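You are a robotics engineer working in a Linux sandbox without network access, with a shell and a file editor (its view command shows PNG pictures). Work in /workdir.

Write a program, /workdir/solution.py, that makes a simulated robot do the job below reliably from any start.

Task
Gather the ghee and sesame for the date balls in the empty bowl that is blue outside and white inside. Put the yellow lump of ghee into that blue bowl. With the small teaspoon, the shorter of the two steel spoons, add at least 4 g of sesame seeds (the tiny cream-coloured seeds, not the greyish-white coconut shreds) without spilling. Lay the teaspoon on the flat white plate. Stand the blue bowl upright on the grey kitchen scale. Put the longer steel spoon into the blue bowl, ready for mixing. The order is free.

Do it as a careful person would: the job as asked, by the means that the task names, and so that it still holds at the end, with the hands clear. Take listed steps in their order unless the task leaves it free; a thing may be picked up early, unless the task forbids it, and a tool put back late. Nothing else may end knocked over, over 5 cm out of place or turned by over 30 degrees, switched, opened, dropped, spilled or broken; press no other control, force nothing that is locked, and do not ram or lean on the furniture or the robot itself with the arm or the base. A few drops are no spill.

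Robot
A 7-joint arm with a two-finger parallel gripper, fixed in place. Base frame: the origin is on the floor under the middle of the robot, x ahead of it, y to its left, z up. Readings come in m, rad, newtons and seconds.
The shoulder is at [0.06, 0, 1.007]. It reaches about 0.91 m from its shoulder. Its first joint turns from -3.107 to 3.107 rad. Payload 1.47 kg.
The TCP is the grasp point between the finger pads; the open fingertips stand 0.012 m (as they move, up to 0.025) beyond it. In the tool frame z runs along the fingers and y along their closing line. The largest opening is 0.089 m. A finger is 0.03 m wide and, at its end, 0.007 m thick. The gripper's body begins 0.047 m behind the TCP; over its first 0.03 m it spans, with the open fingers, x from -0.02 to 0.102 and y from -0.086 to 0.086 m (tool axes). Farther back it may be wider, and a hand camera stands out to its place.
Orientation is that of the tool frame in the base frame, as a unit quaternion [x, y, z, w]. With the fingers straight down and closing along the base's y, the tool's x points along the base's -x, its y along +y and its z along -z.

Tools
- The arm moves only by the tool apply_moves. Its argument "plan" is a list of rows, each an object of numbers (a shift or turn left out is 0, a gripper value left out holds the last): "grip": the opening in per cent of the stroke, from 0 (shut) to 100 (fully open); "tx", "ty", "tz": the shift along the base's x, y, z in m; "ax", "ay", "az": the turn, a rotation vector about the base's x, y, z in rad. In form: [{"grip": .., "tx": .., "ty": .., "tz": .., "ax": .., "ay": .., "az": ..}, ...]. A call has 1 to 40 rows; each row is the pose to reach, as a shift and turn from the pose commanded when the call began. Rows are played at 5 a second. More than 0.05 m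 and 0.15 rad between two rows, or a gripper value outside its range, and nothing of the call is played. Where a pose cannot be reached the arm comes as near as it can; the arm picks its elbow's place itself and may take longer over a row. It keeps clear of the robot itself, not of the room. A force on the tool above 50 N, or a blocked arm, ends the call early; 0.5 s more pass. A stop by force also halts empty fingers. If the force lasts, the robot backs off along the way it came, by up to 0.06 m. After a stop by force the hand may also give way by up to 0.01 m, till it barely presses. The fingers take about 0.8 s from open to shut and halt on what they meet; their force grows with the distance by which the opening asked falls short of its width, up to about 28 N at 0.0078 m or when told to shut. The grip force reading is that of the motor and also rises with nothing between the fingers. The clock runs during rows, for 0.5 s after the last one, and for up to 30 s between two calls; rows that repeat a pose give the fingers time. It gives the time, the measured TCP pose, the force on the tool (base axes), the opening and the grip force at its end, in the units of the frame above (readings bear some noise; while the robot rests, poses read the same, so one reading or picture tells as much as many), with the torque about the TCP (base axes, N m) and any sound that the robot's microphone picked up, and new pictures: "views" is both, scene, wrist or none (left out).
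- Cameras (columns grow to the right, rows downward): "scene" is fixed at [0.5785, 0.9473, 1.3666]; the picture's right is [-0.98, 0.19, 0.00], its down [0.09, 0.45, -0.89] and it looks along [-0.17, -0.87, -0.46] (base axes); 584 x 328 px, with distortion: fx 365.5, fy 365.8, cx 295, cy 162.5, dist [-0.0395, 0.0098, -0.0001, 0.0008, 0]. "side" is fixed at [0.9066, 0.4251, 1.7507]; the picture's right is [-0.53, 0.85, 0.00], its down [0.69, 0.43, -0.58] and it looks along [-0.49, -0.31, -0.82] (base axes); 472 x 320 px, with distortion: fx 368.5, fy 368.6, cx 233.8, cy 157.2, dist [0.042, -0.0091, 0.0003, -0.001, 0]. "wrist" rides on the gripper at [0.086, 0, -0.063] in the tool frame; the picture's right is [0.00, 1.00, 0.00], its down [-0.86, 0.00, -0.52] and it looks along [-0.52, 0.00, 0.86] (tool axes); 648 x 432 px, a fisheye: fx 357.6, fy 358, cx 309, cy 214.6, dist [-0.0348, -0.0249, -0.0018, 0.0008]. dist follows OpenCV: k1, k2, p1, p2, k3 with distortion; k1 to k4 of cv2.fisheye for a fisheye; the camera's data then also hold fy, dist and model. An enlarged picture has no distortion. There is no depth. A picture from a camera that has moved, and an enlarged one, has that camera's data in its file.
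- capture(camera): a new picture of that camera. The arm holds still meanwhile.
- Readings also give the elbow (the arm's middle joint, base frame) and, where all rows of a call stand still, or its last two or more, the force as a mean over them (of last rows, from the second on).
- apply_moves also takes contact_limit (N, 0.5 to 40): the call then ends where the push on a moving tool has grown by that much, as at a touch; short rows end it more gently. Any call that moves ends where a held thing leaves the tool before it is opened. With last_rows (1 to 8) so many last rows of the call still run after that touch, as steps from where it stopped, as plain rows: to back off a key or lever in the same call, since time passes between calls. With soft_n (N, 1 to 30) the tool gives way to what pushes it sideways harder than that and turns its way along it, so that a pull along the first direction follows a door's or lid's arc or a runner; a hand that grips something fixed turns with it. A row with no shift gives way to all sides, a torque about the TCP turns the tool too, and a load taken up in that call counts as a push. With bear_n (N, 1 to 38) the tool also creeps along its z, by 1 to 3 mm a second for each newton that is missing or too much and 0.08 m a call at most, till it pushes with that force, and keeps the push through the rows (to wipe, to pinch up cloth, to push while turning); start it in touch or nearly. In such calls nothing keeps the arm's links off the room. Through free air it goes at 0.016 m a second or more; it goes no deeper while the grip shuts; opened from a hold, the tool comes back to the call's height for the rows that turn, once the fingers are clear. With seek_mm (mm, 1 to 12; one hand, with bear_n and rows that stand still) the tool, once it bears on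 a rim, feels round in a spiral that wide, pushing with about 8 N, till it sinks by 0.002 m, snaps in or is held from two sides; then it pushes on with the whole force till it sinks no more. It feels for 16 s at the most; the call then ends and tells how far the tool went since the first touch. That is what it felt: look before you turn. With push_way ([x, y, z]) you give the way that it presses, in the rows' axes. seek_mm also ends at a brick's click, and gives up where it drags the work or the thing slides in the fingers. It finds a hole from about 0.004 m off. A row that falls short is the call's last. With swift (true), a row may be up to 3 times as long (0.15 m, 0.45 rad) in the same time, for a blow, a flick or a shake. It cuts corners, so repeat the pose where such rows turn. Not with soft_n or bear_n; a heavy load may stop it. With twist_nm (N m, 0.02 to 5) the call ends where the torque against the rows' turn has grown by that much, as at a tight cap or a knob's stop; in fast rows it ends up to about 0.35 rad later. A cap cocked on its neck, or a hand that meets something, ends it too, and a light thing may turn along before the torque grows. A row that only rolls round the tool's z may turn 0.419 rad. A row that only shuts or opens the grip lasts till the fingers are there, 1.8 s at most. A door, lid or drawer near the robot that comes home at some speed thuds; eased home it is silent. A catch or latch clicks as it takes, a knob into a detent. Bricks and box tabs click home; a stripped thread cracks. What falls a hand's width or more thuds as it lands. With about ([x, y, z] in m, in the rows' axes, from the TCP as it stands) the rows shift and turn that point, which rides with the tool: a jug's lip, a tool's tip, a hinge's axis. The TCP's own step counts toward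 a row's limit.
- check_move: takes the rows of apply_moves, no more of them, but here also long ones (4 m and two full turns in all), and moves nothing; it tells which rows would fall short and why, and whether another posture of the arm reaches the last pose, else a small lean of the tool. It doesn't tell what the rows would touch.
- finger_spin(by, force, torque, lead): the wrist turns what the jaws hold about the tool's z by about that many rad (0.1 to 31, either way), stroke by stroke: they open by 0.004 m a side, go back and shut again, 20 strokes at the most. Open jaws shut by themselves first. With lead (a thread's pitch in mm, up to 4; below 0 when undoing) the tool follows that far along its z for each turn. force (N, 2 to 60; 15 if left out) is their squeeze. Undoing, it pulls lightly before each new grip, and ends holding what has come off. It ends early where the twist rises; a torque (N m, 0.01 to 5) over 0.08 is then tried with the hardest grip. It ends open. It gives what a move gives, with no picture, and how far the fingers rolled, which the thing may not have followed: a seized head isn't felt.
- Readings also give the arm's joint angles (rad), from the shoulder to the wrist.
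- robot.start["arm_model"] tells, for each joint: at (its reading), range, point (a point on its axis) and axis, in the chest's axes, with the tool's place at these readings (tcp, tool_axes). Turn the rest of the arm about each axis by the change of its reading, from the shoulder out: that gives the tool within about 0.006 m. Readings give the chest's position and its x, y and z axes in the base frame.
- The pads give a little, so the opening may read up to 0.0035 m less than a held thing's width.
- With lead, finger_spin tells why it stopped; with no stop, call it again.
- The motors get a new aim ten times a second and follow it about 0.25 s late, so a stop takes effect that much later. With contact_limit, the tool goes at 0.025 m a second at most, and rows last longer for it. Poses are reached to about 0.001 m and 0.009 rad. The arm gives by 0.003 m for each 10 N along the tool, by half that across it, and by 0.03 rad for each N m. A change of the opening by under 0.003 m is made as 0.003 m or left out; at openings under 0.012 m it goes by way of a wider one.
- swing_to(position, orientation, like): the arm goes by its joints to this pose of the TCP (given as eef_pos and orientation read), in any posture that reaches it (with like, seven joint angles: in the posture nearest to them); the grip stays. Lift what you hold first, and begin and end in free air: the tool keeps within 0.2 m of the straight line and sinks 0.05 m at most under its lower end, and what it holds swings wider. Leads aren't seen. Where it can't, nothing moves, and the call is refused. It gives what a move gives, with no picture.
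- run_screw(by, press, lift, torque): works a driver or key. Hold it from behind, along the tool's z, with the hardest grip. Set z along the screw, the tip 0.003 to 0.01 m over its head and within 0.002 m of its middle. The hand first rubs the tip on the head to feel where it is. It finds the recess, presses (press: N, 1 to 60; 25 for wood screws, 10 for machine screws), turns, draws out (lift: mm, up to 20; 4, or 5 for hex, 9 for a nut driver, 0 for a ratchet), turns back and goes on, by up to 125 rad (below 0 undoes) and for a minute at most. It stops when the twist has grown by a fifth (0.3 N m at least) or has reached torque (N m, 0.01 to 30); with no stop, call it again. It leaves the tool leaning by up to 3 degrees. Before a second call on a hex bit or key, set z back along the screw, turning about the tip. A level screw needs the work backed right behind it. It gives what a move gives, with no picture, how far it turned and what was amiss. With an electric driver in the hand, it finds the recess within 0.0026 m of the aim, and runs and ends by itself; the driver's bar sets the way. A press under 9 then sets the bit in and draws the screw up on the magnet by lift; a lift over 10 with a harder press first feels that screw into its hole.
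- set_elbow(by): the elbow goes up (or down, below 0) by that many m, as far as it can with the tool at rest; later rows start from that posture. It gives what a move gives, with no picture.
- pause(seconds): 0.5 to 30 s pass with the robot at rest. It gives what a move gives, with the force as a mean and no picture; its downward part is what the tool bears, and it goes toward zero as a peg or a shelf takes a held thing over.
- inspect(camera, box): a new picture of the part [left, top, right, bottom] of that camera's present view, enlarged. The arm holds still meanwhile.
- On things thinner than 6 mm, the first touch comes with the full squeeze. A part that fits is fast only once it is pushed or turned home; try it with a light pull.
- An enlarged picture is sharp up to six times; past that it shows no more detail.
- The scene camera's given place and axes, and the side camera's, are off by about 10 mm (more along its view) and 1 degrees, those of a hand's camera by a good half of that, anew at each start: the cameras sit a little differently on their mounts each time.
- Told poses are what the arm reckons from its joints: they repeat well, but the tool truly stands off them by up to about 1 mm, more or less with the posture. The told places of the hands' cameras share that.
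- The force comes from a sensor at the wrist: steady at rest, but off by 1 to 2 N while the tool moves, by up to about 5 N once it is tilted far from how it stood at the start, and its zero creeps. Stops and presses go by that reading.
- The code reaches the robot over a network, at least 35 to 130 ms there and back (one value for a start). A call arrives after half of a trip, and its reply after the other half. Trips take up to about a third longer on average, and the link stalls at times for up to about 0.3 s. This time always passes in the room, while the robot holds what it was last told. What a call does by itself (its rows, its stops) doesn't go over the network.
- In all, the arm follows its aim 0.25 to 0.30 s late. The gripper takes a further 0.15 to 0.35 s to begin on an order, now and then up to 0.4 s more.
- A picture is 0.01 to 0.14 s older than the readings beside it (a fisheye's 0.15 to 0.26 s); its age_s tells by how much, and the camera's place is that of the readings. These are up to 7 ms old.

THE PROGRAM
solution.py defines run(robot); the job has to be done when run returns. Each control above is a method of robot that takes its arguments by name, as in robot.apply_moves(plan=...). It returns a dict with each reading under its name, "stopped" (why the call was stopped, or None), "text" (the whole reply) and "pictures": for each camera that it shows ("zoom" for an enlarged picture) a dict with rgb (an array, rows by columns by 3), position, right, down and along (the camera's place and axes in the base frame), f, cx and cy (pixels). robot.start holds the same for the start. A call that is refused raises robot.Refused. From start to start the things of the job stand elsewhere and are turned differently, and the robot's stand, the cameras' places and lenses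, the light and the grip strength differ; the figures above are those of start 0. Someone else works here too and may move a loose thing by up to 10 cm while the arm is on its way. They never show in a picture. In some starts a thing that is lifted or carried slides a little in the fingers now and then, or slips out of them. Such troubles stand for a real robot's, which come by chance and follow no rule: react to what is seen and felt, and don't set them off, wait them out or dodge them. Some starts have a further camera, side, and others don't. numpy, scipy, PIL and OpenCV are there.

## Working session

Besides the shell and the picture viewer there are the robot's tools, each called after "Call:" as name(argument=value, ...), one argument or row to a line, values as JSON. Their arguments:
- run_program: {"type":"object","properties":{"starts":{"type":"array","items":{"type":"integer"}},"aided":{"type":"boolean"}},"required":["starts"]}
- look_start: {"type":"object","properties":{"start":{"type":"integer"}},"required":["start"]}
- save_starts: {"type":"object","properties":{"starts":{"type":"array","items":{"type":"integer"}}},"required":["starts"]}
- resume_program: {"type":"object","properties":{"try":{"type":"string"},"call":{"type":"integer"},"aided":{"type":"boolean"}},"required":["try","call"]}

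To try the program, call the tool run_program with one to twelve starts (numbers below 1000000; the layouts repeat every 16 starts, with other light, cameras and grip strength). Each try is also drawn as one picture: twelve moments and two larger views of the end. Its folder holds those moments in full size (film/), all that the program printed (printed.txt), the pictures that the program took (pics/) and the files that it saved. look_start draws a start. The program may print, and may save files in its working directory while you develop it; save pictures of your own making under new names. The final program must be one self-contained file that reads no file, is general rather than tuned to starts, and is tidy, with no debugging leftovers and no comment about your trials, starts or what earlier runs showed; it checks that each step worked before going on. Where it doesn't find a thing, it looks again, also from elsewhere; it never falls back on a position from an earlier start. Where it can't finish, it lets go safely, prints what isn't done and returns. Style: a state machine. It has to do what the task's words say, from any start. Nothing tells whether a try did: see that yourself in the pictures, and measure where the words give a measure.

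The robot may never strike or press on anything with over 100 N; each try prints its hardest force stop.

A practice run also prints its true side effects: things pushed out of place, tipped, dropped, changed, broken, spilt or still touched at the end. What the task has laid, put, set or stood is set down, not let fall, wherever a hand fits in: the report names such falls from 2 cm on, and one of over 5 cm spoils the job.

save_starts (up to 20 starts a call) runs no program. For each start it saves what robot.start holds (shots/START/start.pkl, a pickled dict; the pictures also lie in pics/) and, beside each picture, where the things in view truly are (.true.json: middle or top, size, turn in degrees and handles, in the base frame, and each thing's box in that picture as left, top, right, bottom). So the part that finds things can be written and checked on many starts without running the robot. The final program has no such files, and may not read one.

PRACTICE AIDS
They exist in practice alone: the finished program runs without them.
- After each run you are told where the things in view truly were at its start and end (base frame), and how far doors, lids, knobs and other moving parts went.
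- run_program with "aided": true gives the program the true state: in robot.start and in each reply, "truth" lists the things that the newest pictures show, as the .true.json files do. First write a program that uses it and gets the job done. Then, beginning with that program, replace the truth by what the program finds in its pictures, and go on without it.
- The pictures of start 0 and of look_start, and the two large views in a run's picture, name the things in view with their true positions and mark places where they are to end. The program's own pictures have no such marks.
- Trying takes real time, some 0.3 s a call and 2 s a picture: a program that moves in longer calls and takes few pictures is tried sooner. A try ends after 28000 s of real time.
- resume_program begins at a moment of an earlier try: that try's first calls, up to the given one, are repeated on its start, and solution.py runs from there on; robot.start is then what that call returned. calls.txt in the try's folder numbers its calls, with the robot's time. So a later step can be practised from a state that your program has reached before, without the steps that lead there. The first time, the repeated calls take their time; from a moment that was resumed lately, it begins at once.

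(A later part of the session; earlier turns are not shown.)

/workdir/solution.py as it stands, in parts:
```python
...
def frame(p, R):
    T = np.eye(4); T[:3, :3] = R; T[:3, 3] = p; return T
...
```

View /workdir/v/m.jpg

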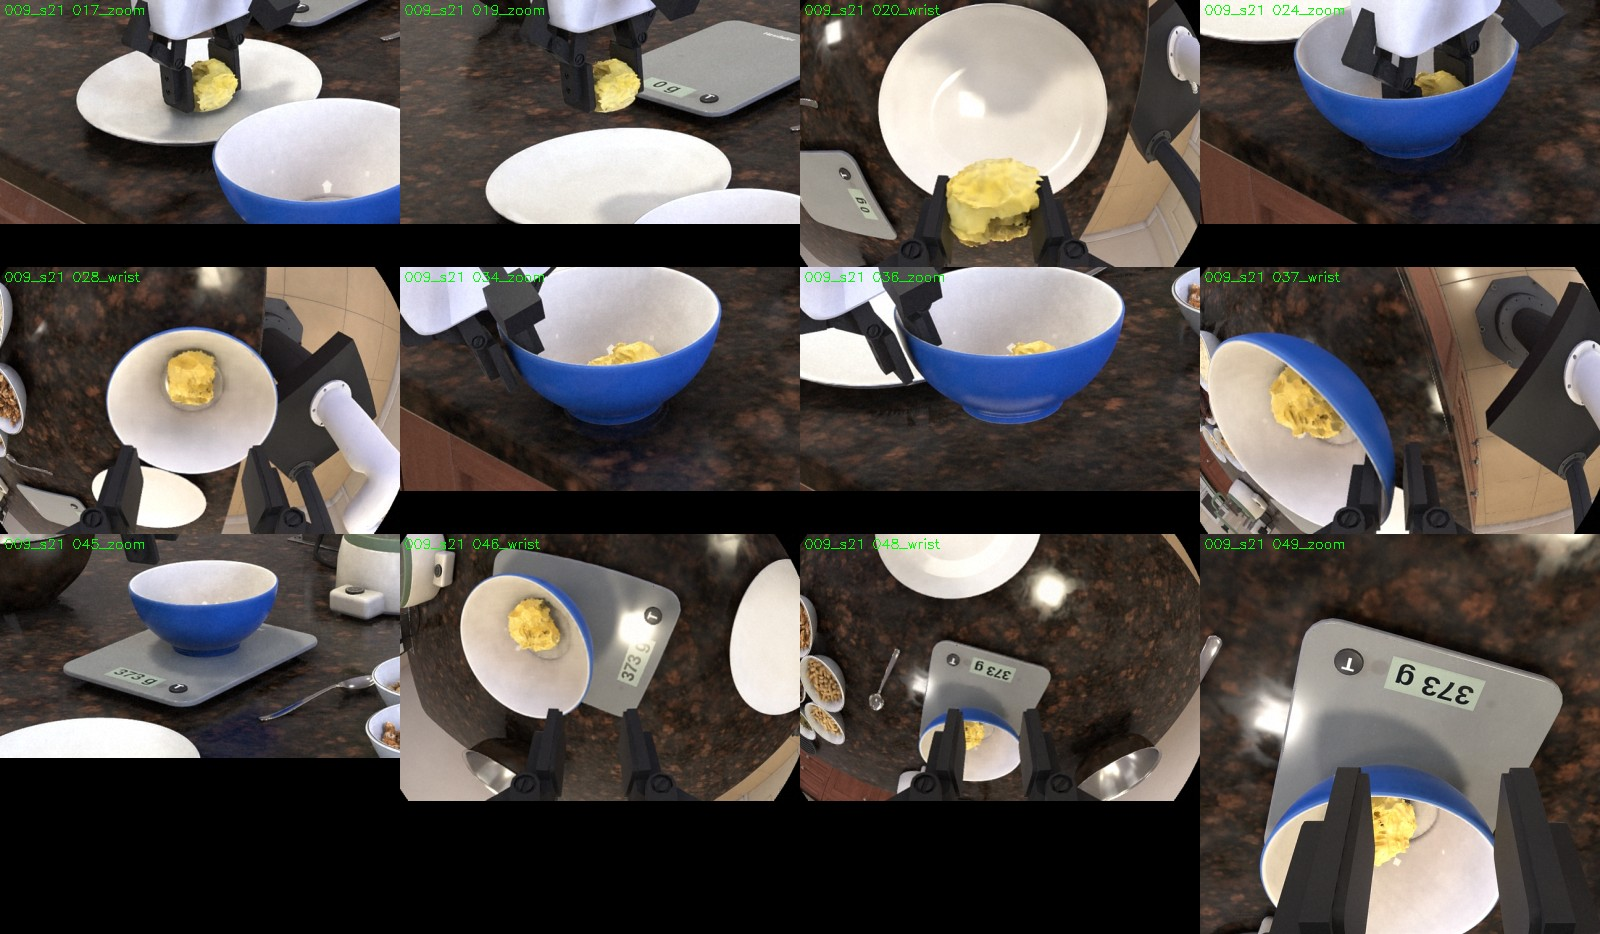

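```bash
cd /workdir/dev; mkdir -p src; cat > src/00_head.py <<'E'
"""Gather ghee and sesame in the blue bowl, stand it on the scale and add the mixing spoon.

The job is a state machine (class Job). Every state looks with the hand camera, acts, checks
the result and names the next state. Lengths are in metres and angles in radians; poses are
4 x 4 matrices in the robot's base frame.
"""
import itertools
import math
from collections import Counter, namedtuple

import cv2
import numpy as np
from scipy.optimize import least_squares
from scipy.spatial.transform import Rotation

# The worktop and the things on it. Heights count from what the thing stands on.
COUNTER = 0.900
Dish = namedtuple("Dish", "radius height floor")
BLUE_BOWL = Dish(0.075, 0.068, 0.009)
SMALL_BOWL = Dish(0.058, 0.049, 0.006)
PLATE = Dish(0.100, 0.020, 0.005)
SEED_LEVEL = 0.040
SCALE_LENGTH, SCALE_WIDTH, SCALE_HEIGHT = 0.220, 0.170, 0.018
PAN_OFFSET = 0.018
TEASPOON, LONG_SPOON = 0.140, 0.189

# The hand, in the tool frame.
STROKE = 0.0889
FINGER_HALF_WIDTH = 0.015
FINGER_REACH = 0.025

UP = np.array([0.0, 0.0, 1.0])


class Trouble(Exception):
    """A step did not go as planned; the state machine decides what follows."""


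E
cat > src/10_geometry.py <<'E'
# ---------------------------------------------------------------- geometry

def wrap(angle):
    return (angle + math.pi) % (2 * math.pi) - math.pi


def heading(angle):
    return np.array([math.cos(angle), math.sin(angle), 0.0])


def bearing(vector):
    return math.atan2(vector[1], vector[0])


def apart(a, b):
    """Distance between two points as seen from above."""
    return math.hypot(a[0] - b[0], a[1] - b[1])


def at_height(point, z):
    return np.array([point[0], point[1], z])


def rotation(vector):
    return cv2.Rodrigues(np.asarray(vector, float))[0]


def rotation_vector(matrix):
    return Rotation.from_matrix(matrix).as_rotvec()


def attitude(yaw, pitch=0.0, roll=0.0):
    """Axes with x toward the yaw, dipped by the pitch and then rolled about x."""
    return rotation([0, 0, yaw]) @ rotation([0, pitch, 0]) @ rotation([roll, 0, 0])


def pose_of(position, axes):
    pose = np.eye(4)
    pose[:3, :3], pose[:3, 3] = axes, position
    return pose


def shifted(pose, shift):
    return pose_of(pose[:3, 3] + shift, pose[:3, :3])


def transform(pose, points):
    return np.asarray(points) @ pose[:3, :3].T + pose[:3, 3]


def pose_error(a, b):
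    """Distance and angle between two poses."""
    turn = rotation_vector(a[:3, :3] @ b[:3, :3].T)
    return np.linalg.norm(a[:3, 3] - b[:3, 3]), np.linalg.norm(turn)


FINGERS_DOWN = np.diag([1.0, -1.0, -1.0])


def hand_axes(facing, pitch=0.0, roll=0.0):
    """Tool axes with the camera's side toward `facing`.

    A positive pitch swings the fingertips toward that side, a positive roll to its left.
    """
    return attitude(facing, -pitch, roll) @ FINGERS_DOWN


def hand_angles(axes):
    """The facing, pitch and roll that give these tool axes."""
    facing, pitch, roll = Rotation.from_matrix(axes @ FINGERS_DOWN).as_euler("ZYX")
    return np.array([facing, -pitch, roll])


E
cat > src/20_arm.py <<'E'
# ---------------------------------------------------------------- the arm

class Kinematics:
    """Tells which poses the arm reaches with its elbow up and its joints off their ends."""

    FREE = [0, 1, 3, 4, 5, 6]
    LOW = np.array([-1.2, -1.5, 0.0, 0.70, -2.2, 0.20, -2.80])
    HIGH = np.array([1.7, 1.6, 0.0, 2.88, 2.2, 2.90, 2.80])

    def __init__(self, start):
        model = start["arm_model"]
        chest = pose_of(start["chest position"], np.array(start["chest axes"]).T)
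        self.zero = np.array(model["at"])
        self.points = transform(chest, model["point"])
        axes = np.array(model["axis"]) @ chest[:3, :3].T
        self.axes = axes / np.linalg.norm(axes, axis=1, keepdims=True)
        tool_axes = Rotation.from_matrix(np.array(model["tool_axes"]).T).as_matrix()
        self.tool = chest @ pose_of(model["tcp"], tool_axes)
        self.shoulder = self.points[0]

    def azimuth(self, point):
        return bearing(np.asarray(point) - self.shoulder)

    def forward(self, joints):
        """The tool's pose and its Jacobian."""
        link, points, axes = np.eye(4), [], []
        for point, axis, angle in zip(self.points, self.axes, joints - self.zero):
            points.append(transform(link, point))
            axes.append(link[:3, :3] @ axis)
            turn = rotation(axis * angle)
            link = link @ pose_of(point - turn @ point, turn)
        tool = link @ self.tool
        return tool, np.vstack([np.cross(axes, tool[:3, 3] - points).T, np.transpose(axes)])

    def solve(self, pose):
        """Joint angles for a pose, or None where it is out of comfortable reach."""
        wrist = transform(pose, [0, 0, -0.25])
        if np.linalg.norm(wrist - self.shoulder) > 0.73:
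            return None
        azimuth = self.azimuth(wrist)
        twist = wrap(azimuth - hand_angles(pose[:3, :3])[0])
        joints = np.array([azimuth, 0.2, 0.0, 1.6, 0.0, 1.2, twist])
        for _ in range(25):
            tool, jacobian = self.forward(joints)
            turn = cv2.Rodrigues(pose[:3, :3] @ tool[:3, :3].T)[0].ravel()
            error = np.r_[pose[:3, 3] - tool[:3, 3], turn]
            if np.abs(error).max() < 3e-4:
                joints[6] = wrap(joints[6])
                return joints if np.all((joints >= self.LOW) & (joints <= self.HIGH)) else None
            free = jacobian[:, self.FREE]
            step = free.T @ np.linalg.solve(free @ free.T + 1e-5 * np.eye(6), error)
            joints[self.FREE] += step * min(1.0, 0.5 / np.abs(step).max())
            joints[3] = max(joints[3], 0.5)
        return None

    def reaches(self, *poses):
        return all(self.solve(pose) is not None for pose in poses)

    def between(self, start, end, fraction):
        """A pose on the way, with the hand turning round the side on which the wrist can."""
        a, b = hand_angles(start[:3, :3]), hand_angles(end[:3, :3])
        for angles, pose in ((a, start), (b, end)):
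            azimuth = self.azimuth(pose[:3, 3])
            angles[0] = azimuth + wrap(angles[0] - azimuth)
        if abs(wrap(b[0] - a[0])) < 0.3:
            b[0] = a[0] + wrap(b[0] - a[0])
        position = start[:3, 3] + fraction * (end[:3, 3] - start[:3, 3])
        return pose_of(position, hand_axes(*(a + fraction * (b - a))))

    def passes(self, *poses):
        """Whether the arm can go through these poses one after the other."""
        return self.reaches(*poses) and all(
            self.reaches(self.between(a, b, fraction))
            for a, b in zip(poses, poses[1:]) if pose_error(a, b)[0] + pose_error(a, b)[1] > 0.25
            for fraction in (0.25, 0.5, 0.75))

    def raised(self, pose, z):
        """The pose lifted to at least this height and drawn in as far as the reach asks."""
        position = at_height(pose[:3, 3], max(z, pose[2, 3]))
        inward = -heading(self.azimuth(position))
        for distance in np.arange(0.0, 0.3, 0.015):
            candidate = pose_of(position + distance * inward, pose[:3, :3])
            if self.reaches(candidate):
                return candidate
        return pose_of(position, pose[:3, :3])


class Arm:
    """Motions in absolute poses on top of the robot's relative rows."""

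    ROW_TIME = 0.2
    SWING_HEIGHT = COUNTER + 0.19

    def __init__(self, robot):
        self.robot = robot
        self.reading = robot.start
        self.kin = Kinematics(robot.start)

    @property
    def pose(self):
        axes = Rotation.from_quat(self.reading["orientation"]).as_matrix()
        return pose_of(self.reading["eef_pos"], axes)

    @property
    def position(self):
        return np.array(self.reading["eef_pos"])

    @property
    def gap(self):
        return self.reading["finger_gap"]

    @property
    def squeeze(self):
        return self.reading["grip_force"]

    def play(self, poses, gap=None, **options):
        """Play one row for each pose. Returns why the motion was stopped, or None."""
        for first in range(0, len(poses), 40):
            origin, rows = self.pose, []
            for pose in poses[first:first + 40]:
                values = np.r_[pose[:3, 3] - origin[:3, 3],
                               rotation_vector(pose[:3, :3] @ origin[:3, :3].T)]
                rows.append(dict(zip(("tx", "ty", "tz", "ax", "ay", "az"), map(float, values))))
                if gap is not None:
                    rows[-1]["grip"] = float(np.clip(100 * gap / STROKE, 0, 100))
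            self.reading = self.robot.apply_moves(plan=rows, **options)
            if self.reading["stopped"]:
                return self.reading["stopped"]
        return None

    def rows(self, waypoints, speed, turn_speed):
        """Poses for the rows of one smooth motion from here through the waypoints."""
        samples = [self.pose]
        for end in waypoints:
            start = samples[-1]
            samples += [self.kin.between(start, end, f) for f in np.linspace(0, 1, 9)[1:]]
        steps = np.array([pose_error(a, b) for a, b in zip(samples, samples[1:])])
        clock = np.r_[0, np.cumsum(np.max(steps / [speed, turn_speed], axis=1) + 1e-6)]
        count = math.ceil(clock[-1] / self.ROW_TIME) + 2
        pace = np.minimum(np.minimum(np.arange(1, count + 1), np.arange(count, 0, -1)), 3)
        index = np.interp(np.cumsum(pace) / pace.sum() * clock[-1], clock, np.arange(len(clock)))
        whole = np.minimum(index.astype(int), len(samples) - 2)
        return [self.kin.between(samples[k], samples[k + 1], i - k) for k, i in zip(whole, index)]

    def move(self, *waypoints, speed=0.2, turn_speed=0.65, gap=None):
        """Go through free air; a stop or a miss of the last pose is trouble."""
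        rows = self.rows(waypoints, speed, turn_speed)
        stopped = self.play(rows + rows[-1:], gap)
        if stopped:
            raise Trouble(stopped)
        distance, angle = pose_error(self.pose, waypoints[-1])
        if distance > 0.008 or angle > 0.05:
            raise Trouble("the arm fell short of its aim")

    def feel(self, *waypoints, force=3.0, speed=0.025):
        """Go slowly and stop at a touch. Returns whether something was touched."""
        stopped = self.play(self.rows(waypoints, speed, 0.25), contact_limit=force)
        if stopped and "left the tool" in stopped:
            raise Trouble(stopped)
        return bool(stopped)

    def grip(self, gap):
        self.play([self.pose], gap)

    def travel(self, pose, gap=None):
        """Bring the empty hand to a pose by way of the free air above the things."""
        if self.position[2] < self.SWING_HEIGHT - 0.01:
            self.play(self.rows([self.kin.raised(self.pose, self.SWING_HEIGHT)], 0.2, 0.65))
        above = self.kin.raised(pose, self.SWING_HEIGHT)
        joints = self.kin.solve(above)
        if joints is None:
            raise Trouble("the place is out of reach")
        self.reading = self.robot.swing_to(
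            position=above[:3, 3].tolist(), like=joints.tolist(),
            orientation=Rotation.from_matrix(above[:3, :3]).as_quat().tolist())
        if self.reading["stopped"]:
            raise Trouble(self.reading["stopped"])
        self.move(pose, gap=gap)


E
cat > collect.py <<'E'
import pickle
CAM = np.array([0.086, 0, -0.063])
def cam_pose(kin, target, dist, twist, pitches=(0.54, 0.35, 0.7, 0.2, 0.85)):
    for pitch in pitches:
        R = hand_axes(kin.azimuth(target) + twist, pitch)
        along = R @ np.array([-0.518, 0, 0.855])
        pose = pose_of(np.array(target) - along*dist - R @ CAM, R)
        if kin.reaches(pose): return pose
def run(robot):
    A = Arm(robot); K = A.kin; data = []; T = {}
    def shot(tag):
        r = robot.capture(camera='wrist'); data.append(dict(tag=tag, pic=r['pictures']['wrist'], truth=r['truth'], pose=A.pose, gap=A.gap))
        T.update({t['name']: t for t in r['truth']})
    T.update({t['name']: t for t in robot.start['truth']})
    for az, r, tw in ((1.0, 0.53, 0.0), (0.65, 0.50, 1.2), (0.3, 0.50, -1.2), (-0.05, 0.55, 0.0)):
        pose = cam_pose(K, at_height(K.shoulder + r*heading(az), COUNTER), 0.42, tw)
        A.travel(pose); shot('survey')
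    for name, dist in (('spoon', 0.26), ('sesame bowl', 0.26), ('cereal bowl', 0.3), ('ghee lump', 0.28), ('teaspoon', 0.26), ('kitchen scale pan', 0.33)):
        t = T[name]; c = t.get('centre', t.get('top'))
        pose = cam_pose(K, c, dist, 0.0)
        A.travel(pose); shot(name)
    pickle.dump(data, open('data.pkl', 'wb'))
    print(robot.start['chest position'], list(robot.start['pictures']))
E
cat src/*.py collect.py > ../solution.py; cat > /tmp/a.py <<'E'
exec(open('/workdir/solution.py').read())
import time
np.set_printoptions(precision=3,suppress=True,linewidth=150)
s=pickle.load(open('/workdir/shots/0/start.pkl','rb')); K=Kinematics(s)
t=time.time()
for az, r, tw in ((1.0, 0.53, 0.0), (0.65, 0.50, 1.2), (0.3, 0.50, -1.2), (-0.05, 0.55, 0.0)):
    p=cam_pose(K, at_height(K.shoulder + r*heading(az), COUNTER), 0.42, tw); print(p[:3,3],hand_angles(p[:3,:3]),K.solve(p))
print(time.time()-t)
for c,d in (([0.39,0.632,0.918],0.33),([0.728,0.008,0.909],0.26),([0.359,0.098,0.934],0.3),([0.51,0.61,0.907],0.26)):
    p=cam_pose(K,c,d,0); print(p[:3,3],hand_angles(p[:3,:3]),K.solve(p))
print(hand_axes(0,0.3)[:,2],hand_axes(0,0,0.3)[:,2])
E
python3 /tmp/a.py
```

```text
[0.325 0.413 1.222] [ 1.    0.54 -0.  ] [ 0.999 -0.313  0.     1.841  0.     1.074 -0.   ]
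[0.469 0.265 1.222] [1.85 0.54 0.  ] [ 0.3    0.043  0.     1.366  0.545  1.699 -1.469]
[0.513 0.179 1.222] [-0.9   0.54  0.  ] [ 0.649  0.043  0.     1.366 -0.545  1.699  1.469]
[ 0.57  -0.026  1.222] [-0.05  0.54  0.  ] [-0.051 -0.247  0.     1.781  0.     1.068 -0.   ]
0.009264469146728516
[0.372 0.597 1.15 ] [1.09 0.54 0.  ] [ 1.089  0.288  0.     1.365  0.     0.949 -0.   ]
[0.688 0.008 1.071] [ 0.012  0.54  -0.   ] [ 0.012  0.123  0.     1.808  0.     0.671 -0.   ]
[0.321 0.086 1.136] [0.317 0.54  0.   ] [ 0.316 -1.137  0.     2.551  0.     1.187 -0.001]
[0.486 0.578 1.069] [ 0.935  0.54  -0.   ] [ 0.935  0.45   0.     1.362  0.     0.789 -0.   ]
[ 0.296  0.    -0.955] [ 0.     0.296 -0.955]
```

```bash
cd /workdir && cat dev/src/00_head.py dev/src/10_geometry.py dev/src/20_arm.py
```

```text
"""Gather ghee and sesame in the blue bowl, stand it on the scale and add the mixing spoon.

The job is a state machine (class Job). Every state looks with the hand camera, acts, checks
the result and names the next state. Lengths are in metres and angles in radians; poses are
4 x 4 matrices in the robot's base frame.
"""
import itertools
import math
from collections import Counter, namedtuple

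import cv2
import numpy as np
from scipy.optimize import least_squares
from scipy.spatial.transform import Rotation

# The worktop and the things on it. Heights count from what the thing stands on.
COUNTER = 0.900
Dish = namedtuple("Dish", "radius height floor")
BLUE_BOWL = Dish(0.075, 0.068, 0.009)
SMALL_BOWL = Dish(0.058, 0.049, 0.006)
PLATE = Dish(0.100, 0.020, 0.005)
SEED_LEVEL = 0.040
SCALE_LENGTH, SCALE_WIDTH, SCALE_HEIGHT = 0.220, 0.170, 0.018
PAN_OFFSET = 0.018
TEASPOON, LONG_SPOON = 0.140, 0.189

# The hand, in the tool frame.
STROKE = 0.0889
FINGER_HALF_WIDTH = 0.015
FINGER_REACH = 0.025

UP = np.array([0.0, 0.0, 1.0])


class Trouble(Exception):
    """A step did not go as planned; the state machine decides what follows."""


# ---------------------------------------------------------------- geometry

def wrap(angle):
    return (angle + math.pi) % (2 * math.pi) - math.pi


def heading(angle):
    return np.array([math.cos(angle), math.sin(angle), 0.0])


def bearing(vector):
    return math.atan2(vector[1], vector[0])


def apart(a, b):
    """Distance between two points as seen from above."""
    return math.hypot(a[0] - b[0], a[1] - b[1])


def at_height(point, z):
    return np.array([point[0], point[1], z])


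def rotation(vector):
    return cv2.Rodrigues(np.asarray(vector, float))[0]


def rotation_vector(matrix):
    return Rotation.from_matrix(matrix).as_rotvec()


def attitude(yaw, pitch=0.0, roll=0.0):
    """Axes with x toward the yaw, dipped by the pitch and then rolled about x."""
    return rotation([0, 0, yaw]) @ rotation([0, pitch, 0]) @ rotation([roll, 0, 0])


def pose_of(position, axes):
    pose = np.eye(4)
    pose[:3, :3], pose[:3, 3] = axes, position
    return pose


def shifted(pose, shift):
    return pose_of(pose[:3, 3] + shift, pose[:3, :3])


def transform(pose, points):
    return np.asarray(points) @ pose[:3, :3].T + pose[:3, 3]


def pose_error(a, b):
    """Distance and angle between two poses."""
    turn = rotation_vector(a[:3, :3] @ b[:3, :3].T)
    return np.linalg.norm(a[:3, 3] - b[:3, 3]), np.linalg.norm(turn)


FINGERS_DOWN = np.diag([1.0, -1.0, -1.0])


def hand_axes(facing, pitch=0.0, roll=0.0):
    """Tool axes with the camera's side toward `facing`.

    A positive pitch swings the fingertips toward that side, a positive roll to its left.
    """
    return attitude(facing, -pitch, roll) @ FINGERS_DOWN


def hand_angles(axes):
    """The facing, pitch and roll that give these tool axes."""
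    facing, pitch, roll = Rotation.from_matrix(axes @ FINGERS_DOWN).as_euler("ZYX")
    return np.array([facing, -pitch, roll])


# ---------------------------------------------------------------- the arm

class Kinematics:
    """Tells which poses the arm reaches with its elbow up and its joints off their ends."""

    FREE = [0, 1, 3, 4, 5, 6]
    LOW = np.array([-1.2, -1.5, 0.0, 0.70, -2.2, 0.20, -2.80])
    HIGH = np.array([1.7, 1.6, 0.0, 2.88, 2.2, 2.90, 2.80])

    def __init__(self, start):
        model = start["arm_model"]
        chest = pose_of(start["chest position"], np.array(start["chest axes"]).T)
        self.zero = np.array(model["at"])
        self.points = transform(chest, model["point"])
        axes = np.array(model["axis"]) @ chest[:3, :3].T
        self.axes = axes / np.linalg.norm(axes, axis=1, keepdims=True)
        tool_axes = Rotation.from_matrix(np.array(model["tool_axes"]).T).as_matrix()
        self.tool = chest @ pose_of(model["tcp"], tool_axes)
        self.shoulder = self.points[0]

    def azimuth(self, point):
        return bearing(np.asarray(point) - self.shoulder)

    def forward(self, joints):
        """The tool's pose and its Jacobian."""
        link, points, axes = np.eye(4), [], []
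        for point, axis, angle in zip(self.points, self.axes, joints - self.zero):
            points.append(transform(link, point))
            axes.append(link[:3, :3] @ axis)
            turn = rotation(axis * angle)
            link = link @ pose_of(point - turn @ point, turn)
        tool = link @ self.tool
        return tool, np.vstack([np.cross(axes, tool[:3, 3] - points).T, np.transpose(axes)])

    def solve(self, pose):
        """Joint angles for a pose, or None where it is out of comfortable reach."""
        wrist = transform(pose, [0, 0, -0.25])
        if np.linalg.norm(wrist - self.shoulder) > 0.73:
            return None
        azimuth = self.azimuth(wrist)
        twist = wrap(azimuth - hand_angles(pose[:3, :3])[0])
        joints = np.array([azimuth, 0.2, 0.0, 1.6, 0.0, 1.2, twist])
        for _ in range(25):
            tool, jacobian = self.forward(joints)
            turn = cv2.Rodrigues(pose[:3, :3] @ tool[:3, :3].T)[0].ravel()
            error = np.r_[pose[:3, 3] - tool[:3, 3], turn]
            if np.abs(error).max() < 3e-4:
                joints[6] = wrap(joints[6])
                return joints if np.all((joints >= self.LOW) & (joints <= self.HIGH)) else None
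            free = jacobian[:, self.FREE]
            step = free.T @ np.linalg.solve(free @ free.T + 1e-5 * np.eye(6), error)
            joints[self.FREE] += step * min(1.0, 0.5 / np.abs(step).max())
            joints[3] = max(joints[3], 0.5)
        return None

    def reaches(self, *poses):
        return all(self.solve(pose) is not None for pose in poses)

    def between(self, start, end, fraction):
        """A pose on the way, with the hand turning round the side on which the wrist can."""
        a, b = hand_angles(start[:3, :3]), hand_angles(end[:3, :3])
        for angles, pose in ((a, start), (b, end)):
            azimuth = self.azimuth(pose[:3, 3])
            angles[0] = azimuth + wrap(angles[0] - azimuth)
        if abs(wrap(b[0] - a[0])) < 0.3:
            b[0] = a[0] + wrap(b[0] - a[0])
        position = start[:3, 3] + fraction * (end[:3, 3] - start[:3, 3])
        return pose_of(position, hand_axes(*(a + fraction * (b - a))))

    def passes(self, *poses):
        """Whether the arm can go through these poses one after the other."""
        return self.reaches(*poses) and all(
            self.reaches(self.between(a, b, fraction))
            for a, b in zip(poses, poses[1:]) if pose_error(a, b)[0] + pose_error(a, b)[1] > 0.25
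            for fraction in (0.25, 0.5, 0.75))

    def raised(self, pose, z):
        """The pose lifted to at least this height and drawn in as far as the reach asks."""
        position = at_height(pose[:3, 3], max(z, pose[2, 3]))
        inward = -heading(self.azimuth(position))
        for distance in np.arange(0.0, 0.3, 0.015):
            candidate = pose_of(position + distance * inward, pose[:3, :3])
            if self.reaches(candidate):
                return candidate
        return pose_of(position, pose[:3, :3])


class Arm:
    """Motions in absolute poses on top of the robot's relative rows."""

    ROW_TIME = 0.2
    SWING_HEIGHT = COUNTER + 0.19

    def __init__(self, robot):
        self.robot = robot
        self.reading = robot.start
        self.kin = Kinematics(robot.start)

    @property
    def pose(self):
        axes = Rotation.from_quat(self.reading["orientation"]).as_matrix()
        return pose_of(self.reading["eef_pos"], axes)

    @property
    def position(self):
        return np.array(self.reading["eef_pos"])

    @property
    def gap(self):
        return self.reading["finger_gap"]

    @property
    def squeeze(self):
        return self.reading["grip_force"]

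    def play(self, poses, gap=None, **options):
        """Play one row for each pose. Returns why the motion was stopped, or None."""
        for first in range(0, len(poses), 40):
            origin, rows = self.pose, []
            for pose in poses[first:first + 40]:
                values = np.r_[pose[:3, 3] - origin[:3, 3],
                               rotation_vector(pose[:3, :3] @ origin[:3, :3].T)]
                rows.append(dict(zip(("tx", "ty", "tz", "ax", "ay", "az"), map(float, values))))
                if gap is not None:
                    rows[-1]["grip"] = float(np.clip(100 * gap / STROKE, 0, 100))
            self.reading = self.robot.apply_moves(plan=rows, **options)
            if self.reading["stopped"]:
                return self.reading["stopped"]
        return None

    def rows(self, waypoints, speed, turn_speed):
        """Poses for the rows of one smooth motion from here through the waypoints."""
        samples = [self.pose]
        for end in waypoints:
            start = samples[-1]
            samples += [self.kin.between(start, end, f) for f in np.linspace(0, 1, 9)[1:]]
        steps = np.array([pose_error(a, b) for a, b in zip(samples, samples[1:])])
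        clock = np.r_[0, np.cumsum(np.max(steps / [speed, turn_speed], axis=1) + 1e-6)]
        count = math.ceil(clock[-1] / self.ROW_TIME) + 2
        pace = np.minimum(np.minimum(np.arange(1, count + 1), np.arange(count, 0, -1)), 3)
        index = np.interp(np.cumsum(pace) / pace.sum() * clock[-1], clock, np.arange(len(clock)))
        whole = np.minimum(index.astype(int), len(samples) - 2)
        return [self.kin.between(samples[k], samples[k + 1], i - k) for k, i in zip(whole, index)]

    def move(self, *waypoints, speed=0.2, turn_speed=0.65, gap=None):
        """Go through free air; a stop or a miss of the last pose is trouble."""
        rows = self.rows(waypoints, speed, turn_speed)
        stopped = self.play(rows + rows[-1:], gap)
        if stopped:
            raise Trouble(stopped)
        distance, angle = pose_error(self.pose, waypoints[-1])
        if distance > 0.008 or angle > 0.05:
            raise Trouble("the arm fell short of its aim")

    def feel(self, *waypoints, force=3.0, speed=0.025):
        """Go slowly and stop at a touch. Returns whether something was touched."""
        stopped = self.play(self.rows(waypoints, speed, 0.25), contact_limit=force)
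        if stopped and "left the tool" in stopped:
            raise Trouble(stopped)
        return bool(stopped)

    def grip(self, gap):
        self.play([self.pose], gap)

    def travel(self, pose, gap=None):
        """Bring the empty hand to a pose by way of the free air above the things."""
        if self.position[2] < self.SWING_HEIGHT - 0.01:
            self.play(self.rows([self.kin.raised(self.pose, self.SWING_HEIGHT)], 0.2, 0.65))
        above = self.kin.raised(pose, self.SWING_HEIGHT)
        joints = self.kin.solve(above)
        if joints is None:
            raise Trouble("the place is out of reach")
        self.reading = self.robot.swing_to(
            position=above[:3, 3].tolist(), like=joints.tolist(),
            orientation=Rotation.from_matrix(above[:3, :3]).as_quat().tolist())
        if self.reading["stopped"]:
            raise Trouble(self.reading["stopped"])
        self.move(pose, gap=gap)
```

```bash
cd /workdir && cat dev/collect.py && cat dev/lib0.py && cat dev/mont.py
```

```text
import pickle
CAM = np.array([0.086, 0, -0.063])
def cam_pose(kin, target, dist, twist, pitches=(0.54, 0.35, 0.7, 0.2, 0.85)):
    for pitch in pitches:
        R = hand_axes(kin.azimuth(target) + twist, pitch)
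        along = R @ np.array([-0.518, 0, 0.855])
        pose = pose_of(np.array(target) - along*dist - R @ CAM, R)
        if kin.reaches(pose): return pose
def run(robot):
    A = Arm(robot); K = A.kin; data = []; T = {}
    def shot(tag):
        r = robot.capture(camera='wrist'); data.append(dict(tag=tag, pic=r['pictures']['wrist'], truth=r['truth'], pose=A.pose, gap=A.gap))
        T.update({t['name']: t for t in r['truth']})
    T.update({t['name']: t for t in robot.start['truth']})
    for az, r, tw in ((1.0, 0.53, 0.0), (0.65, 0.50, 1.2), (0.3, 0.50, -1.2), (-0.05, 0.55, 0.0)):
        pose = cam_pose(K, at_height(K.shoulder + r*heading(az), COUNTER), 0.42, tw)
        A.travel(pose); shot('survey')
    for name, dist in (('spoon', 0.26), ('sesame bowl', 0.26), ('cereal bowl', 0.3), ('ghee lump', 0.28), ('teaspoon', 0.26), ('kitchen scale pan', 0.33)):
        t = T[name]; c = t.get('centre', t.get('top'))
        pose = cam_pose(K, c, dist, 0.0)
        A.travel(pose); shot(name)
    pickle.dump(data, open('data.pkl', 'wb'))
    print(robot.start['chest position'], list(robot.start['pictures']))
import math, pickle
import numpy as np
import cv2
from scipy.spatial.transform import Rotation as Rot

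UP = np.array([0., 0., 1.])
def unit(v):
    v = np.asarray(v, float); return v / np.linalg.norm(v)
def heading(a): return np.array([math.cos(a), math.sin(a), 0.])
def turn(axis, a): return Rot.from_rotvec(unit(axis) * a).as_matrix()
def tool(yaw, pitch=0., roll=0.):
    """camera looks toward yaw; pitch>0 leans fingertips toward yaw"""
    f = heading(yaw); y = np.cross(UP, f)
    R = np.column_stack([-f, y, -UP])
    return turn(f, roll) @ turn(y, -pitch) @ R

class Arm:
    def __init__(s, robot):
        s.r = robot; s.last = robot.start; s.n = 0; s.log=[]
    @property
    def p(s): return np.array(s.last['eef_pos'], float)
    @property
    def R(s): return Rot.from_quat(s.last['orientation']).as_matrix()
    def note(s, tag):
        l = s.last
        print(tag, 't', l['time_s'], 'p', l['eef_pos'], 'F', l['ft_force'], 'M', l['moment'], 'gap', l['finger_gap'], 'gf', l['grip_force'], 'q', l['joint angles'], 'stop', l['stopped'])
    def follow(s, poses, grip=None, **kw):
        for i in range(0, len(poses), 40):
            p0, R0 = s.p, s.R
            rows = []
            for p, R in poses[i:i+40]:
                d = p - p0; w = Rot.from_matrix(R @ R0.T).as_rotvec()
                row = dict(tx=d[0], ty=d[1], tz=d[2], ax=w[0], ay=w[1], az=w[2])
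                if grip is not None: row['grip'] = grip
                rows.append({k: float(v) for k, v in row.items()})
            s.last = s.r.apply_moves(plan=rows, **kw)
            if s.last['stopped']: break
        return s.last
    def move(s, p, R=None, step=0.04, astep=0.12, grip=None, **kw):
        p = np.array(p, float); p0, R0 = s.p, s.R
        R = R0 if R is None else R
        w = Rot.from_matrix(R @ R0.T).as_rotvec()
        n = max(1, math.ceil(max(np.linalg.norm(p-p0)/step, np.linalg.norm(w)/astep)))
        return s.follow([(p0+(p-p0)*k/n, Rot.from_rotvec(w*k/n).as_matrix() @ R0) for k in range(1, n+1)], grip, **kw)
    def grip(s, g):
        s.last = s.r.apply_moves(plan=[{'grip': float(g)}]); return s.last
    def save(s, name, rep):
        pickle.dump(rep, open(name + '.pkl', 'wb'))
    def shot(s, name, cam='wrist'):
        rep = s.r.capture(camera=cam); s.save(name, rep); return rep
    def zoom(s, name, box, cam='wrist'):
        rep = s.r.inspect(camera=cam, box=[int(b) for b in box]); s.save(name, rep); return rep

def project(pic, P):
    P = np.atleast_2d(P) - pic['position']
    x, y, z = P @ pic['right'], P @ pic['down'], P @ pic['along']
    k = pic.get('dist'); f = pic['f']; fy = pic.get('fy', f)
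    if pic.get('model') == 'fisheye':
        r = np.hypot(x, y) + 1e-12; t = np.arctan2(r, z); t2 = t*t
        s = t*(1+t2*(k[0]+t2*(k[1]+t2*(k[2]+t2*k[3]))))/r
        a, b = x*s, y*s
    else:
        a, b = x/z, y/z
        if k is not None:
            r2 = a*a+b*b; g = 1+r2*(k[0]+r2*(k[1]+r2*k[4]))
            a, b = a*g+2*k[2]*a*b+k[3]*(r2+2*a*a), b*g+k[2]*(r2+2*b*b)+2*k[3]*a*b
    return np.column_stack([pic['cx']+f*a, pic['cy']+fy*b])
def truth(rep):
    t = rep['truth']
    t = t['things'] if isinstance(t, dict) else t
    return {x['name']: x for x in t}
def zoom_at(A, name, P, half, cam='wrist', pic=None):
    if pic is None: pic = A.shot(name+'_full', cam)['pictures'][cam]
    u, v = project(pic, P)[0]
    h, w = pic['rgb'].shape[:2]
    return A.zoom(name, [max(0,u-half*1.5), max(0,v-half), min(w,u+half*1.5), min(h,v+half)], cam)

def rodrigues(w):
    return cv2.Rodrigues(np.asarray(w, float))[0]
def rotvec(R):
    return Rot.from_matrix(R).as_rotvec()
class Kin:
    def __init__(s, start):
        m = start['arm_model']
        C = np.array(start['chest axes'], float).T; o = np.array(start['chest position'], float)
        s.at = np.array(m['at']); s.lo, s.hi = np.array(m['range']).T
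        s.point = np.array(m['point']) @ C.T + o
        s.axis = np.array([unit(a) for a in np.array(m['axis']) @ C.T])
        s.tcp = C @ np.array(m['tcp']) + o
        s.R = Rot.from_matrix(C @ np.array(m['tool_axes']).T).as_matrix()
    def fk(s, q):
        R, t = np.eye(3), np.zeros(3); P = np.empty((7, 3)); A = np.empty((7, 3))
        for i in range(7):
            P[i] = R @ s.point[i] + t; A[i] = R @ s.axis[i]
            R = R @ rodrigues(s.axis[i] * (q[i] - s.at[i])); t = P[i] - R @ s.point[i]
        p = R @ s.tcp + t
        return p, R @ s.R, np.vstack([np.cross(A, p - P).T, A.T]), P
    def ik(s, p, R, q, rest=None, n=60, margin=0.05):
        q = np.array(q, float); W = np.array([1, 1, 1, .3, .3, .3])
        for i in range(n):
            pp, RR, J, P = s.fk(q)
            e = np.r_[p - pp, rotvec(R @ RR.T)] * W; J = J * W[:, None]
            Ji = J.T @ np.linalg.inv(J @ J.T + 2e-4 * np.eye(6))
            d = Ji @ e
            if rest is not None and i < n - 12:
                d += (np.eye(7) - Ji @ J) @ (0.15 * (rest - q) * np.array([0,0,1,0,.3,0,0]))
            elif np.linalg.norm(e) < 2e-4: break
            d *= min(1, 0.3 / (np.abs(d).max() + 1e-9))
            q = np.clip(q + d, s.lo + margin, s.hi - margin)
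        return q, float(np.linalg.norm(e))

def rays(pic, uv):
    uv = np.atleast_2d(np.asarray(uv, float)); f = pic['f']
    a, b = (uv[:, 0]-pic['cx'])/f, (uv[:, 1]-pic['cy'])/pic.get('fy', f)
    k = pic.get('dist')
    if pic.get('model') == 'fisheye':
        d = np.hypot(a, b) + 1e-12; t = d.copy()
        for _ in range(12):
            t2 = t*t; t = d/(1+t2*(k[0]+t2*(k[1]+t2*(k[2]+t2*k[3]))))
        v = np.column_stack([a/d*np.sin(t), b/d*np.sin(t), np.cos(t)])
    else:
        if k is not None:
            a, b = cv2.undistortPoints(np.column_stack([a, b])[:, None], np.eye(3), np.asarray(k))[:, 0].T
        v = np.column_stack([a, b, np.ones_like(a)])
    return v @ np.array([pic['right'], pic['down'], pic['along']])
def onplane(pic, uv, z):
    v = rays(pic, uv); o = np.asarray(pic['position'])
    return o + v*((z-o[2])/v[:, 2])[:, None]

def posture(K, p, R):
    az = math.atan2(p[1], p[0]-0.06)
    best = None
    for q7 in (-2, 0, 2):
        rest = np.array([az, 0.4, 0, 1.3, 0, 1.0, q7])
        q, e = K.ik(np.array(p), R, rest, rest)
        c = e*100 + abs(q[2]) + abs(q[4])
        if best is None or c < best[0]: best = (c, q, e)
    return best[1], best[2]
def swing(A, K, p, R):
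    q, e = posture(K, p, R); print('posture', np.round(q, 2), e)
    A.last = A.r.swing_to(position=[float(x) for x in p], orientation=[float(x) for x in Rot.from_matrix(R).as_quat()], like=[float(x) for x in q])
    return A.last
def reach_of(gap): return 0.012 + math.sqrt(0.055**2 - (gap/2 - 0.009)**2) - 0.042

def frame(p, R):
    T = np.eye(4); T[:3, :3] = R; T[:3, 3] = p; return T
def spoon_frame(tip, yaw, pitch=0., roll=0.):
    """origin at the tip; x toward the tip; pitch>0 dips the head"""
    R = turn(UP, yaw) @ turn([0,1,0], pitch) @ turn([1,0,0], roll)
    return frame(tip, R)
def split(T): return T[:3, 3].copy(), T[:3, :3].copy()
def grab_tea(A, K, t, beta=0.1, L=0.082, sw=True):
    yaw = math.radians(t['yaw']); d = heading(yaw)
    c = np.array(t['centre']); tip = c + t['size'][0]/2*d
    R = tool(yaw+math.pi, -beta)
    g = tip - L*d; g[2] = 0.9
    corner = np.array([-0.015*np.sign(beta), 0, 0.025])
    def tcp(z):
        p = g - R @ np.array([0, 0, 0.025]); p[2] = 0.9 + z - (R @ corner)[2]; return p
    if sw: swing(A, K, tcp(0.08), R)
    A.move(tcp(0.06), R, grip=30)
    A.move(tcp(0.008), R)
    A.move(tcp(-0.008), R, step=0.002, contact_limit=3)
    A.move(A.p + [0,0,0.001], R)
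    A.grip(0); A.note('shut')
    tip[2] = 0.909
    return np.linalg.inv(spoon_frame(tip, yaw)) @ frame(A.p, A.R)
def path(keys, G, step, astep):
    out = []
    for a, b in zip(keys, keys[1:]):
        a, b = np.array(a, float), np.array(b, float)
        n = max(1, math.ceil(max(np.linalg.norm((b-a)[:3])/step, np.abs((b-a)[3:]).max()/astep)))
        for k in range(1, n+1):
            x = a + (b-a)*k/n
            out.append(split(spoon_frame(x[:3], *x[3:]) @ G))
    return out
import sys,cv2,numpy as np
out=sys.argv[1]; cols=int(sys.argv[2]); W=int(sys.argv[3]); fs=sys.argv[4:]
L=[]
for f in fs:
    im=cv2.imread(f); s=W/im.shape[1]
    im=cv2.resize(im,None,fx=s,fy=s,interpolation=cv2.INTER_AREA if s<1 else cv2.INTER_CUBIC)
    im=im[:,:W]
    if im.shape[1]<W: im=np.pad(im,((0,0),(0,W-im.shape[1]),(0,0)))
    p=f.split('/'); t=(p[1].replace('start','s')+' ' if p[0]=='runs' else '')+p[-1][:-4]
    cv2.putText(im,t,(4,14),0,0.45,(0,255,0),1); L.append(im)
rows=[]
for i in range(0,len(L),cols):
    r=L[i:i+cols]; h=max(x.shape[0] for x in r)
    r=[np.pad(x,((0,h-x.shape[0]),(0,0),(0,0))) for x in r]+[np.zeros((h,W,3),np.uint8)]*(cols-len(r))
    rows.append(np.hstack(r))
cv2.imwrite(out,np.vstack(rows),[1,90])
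```

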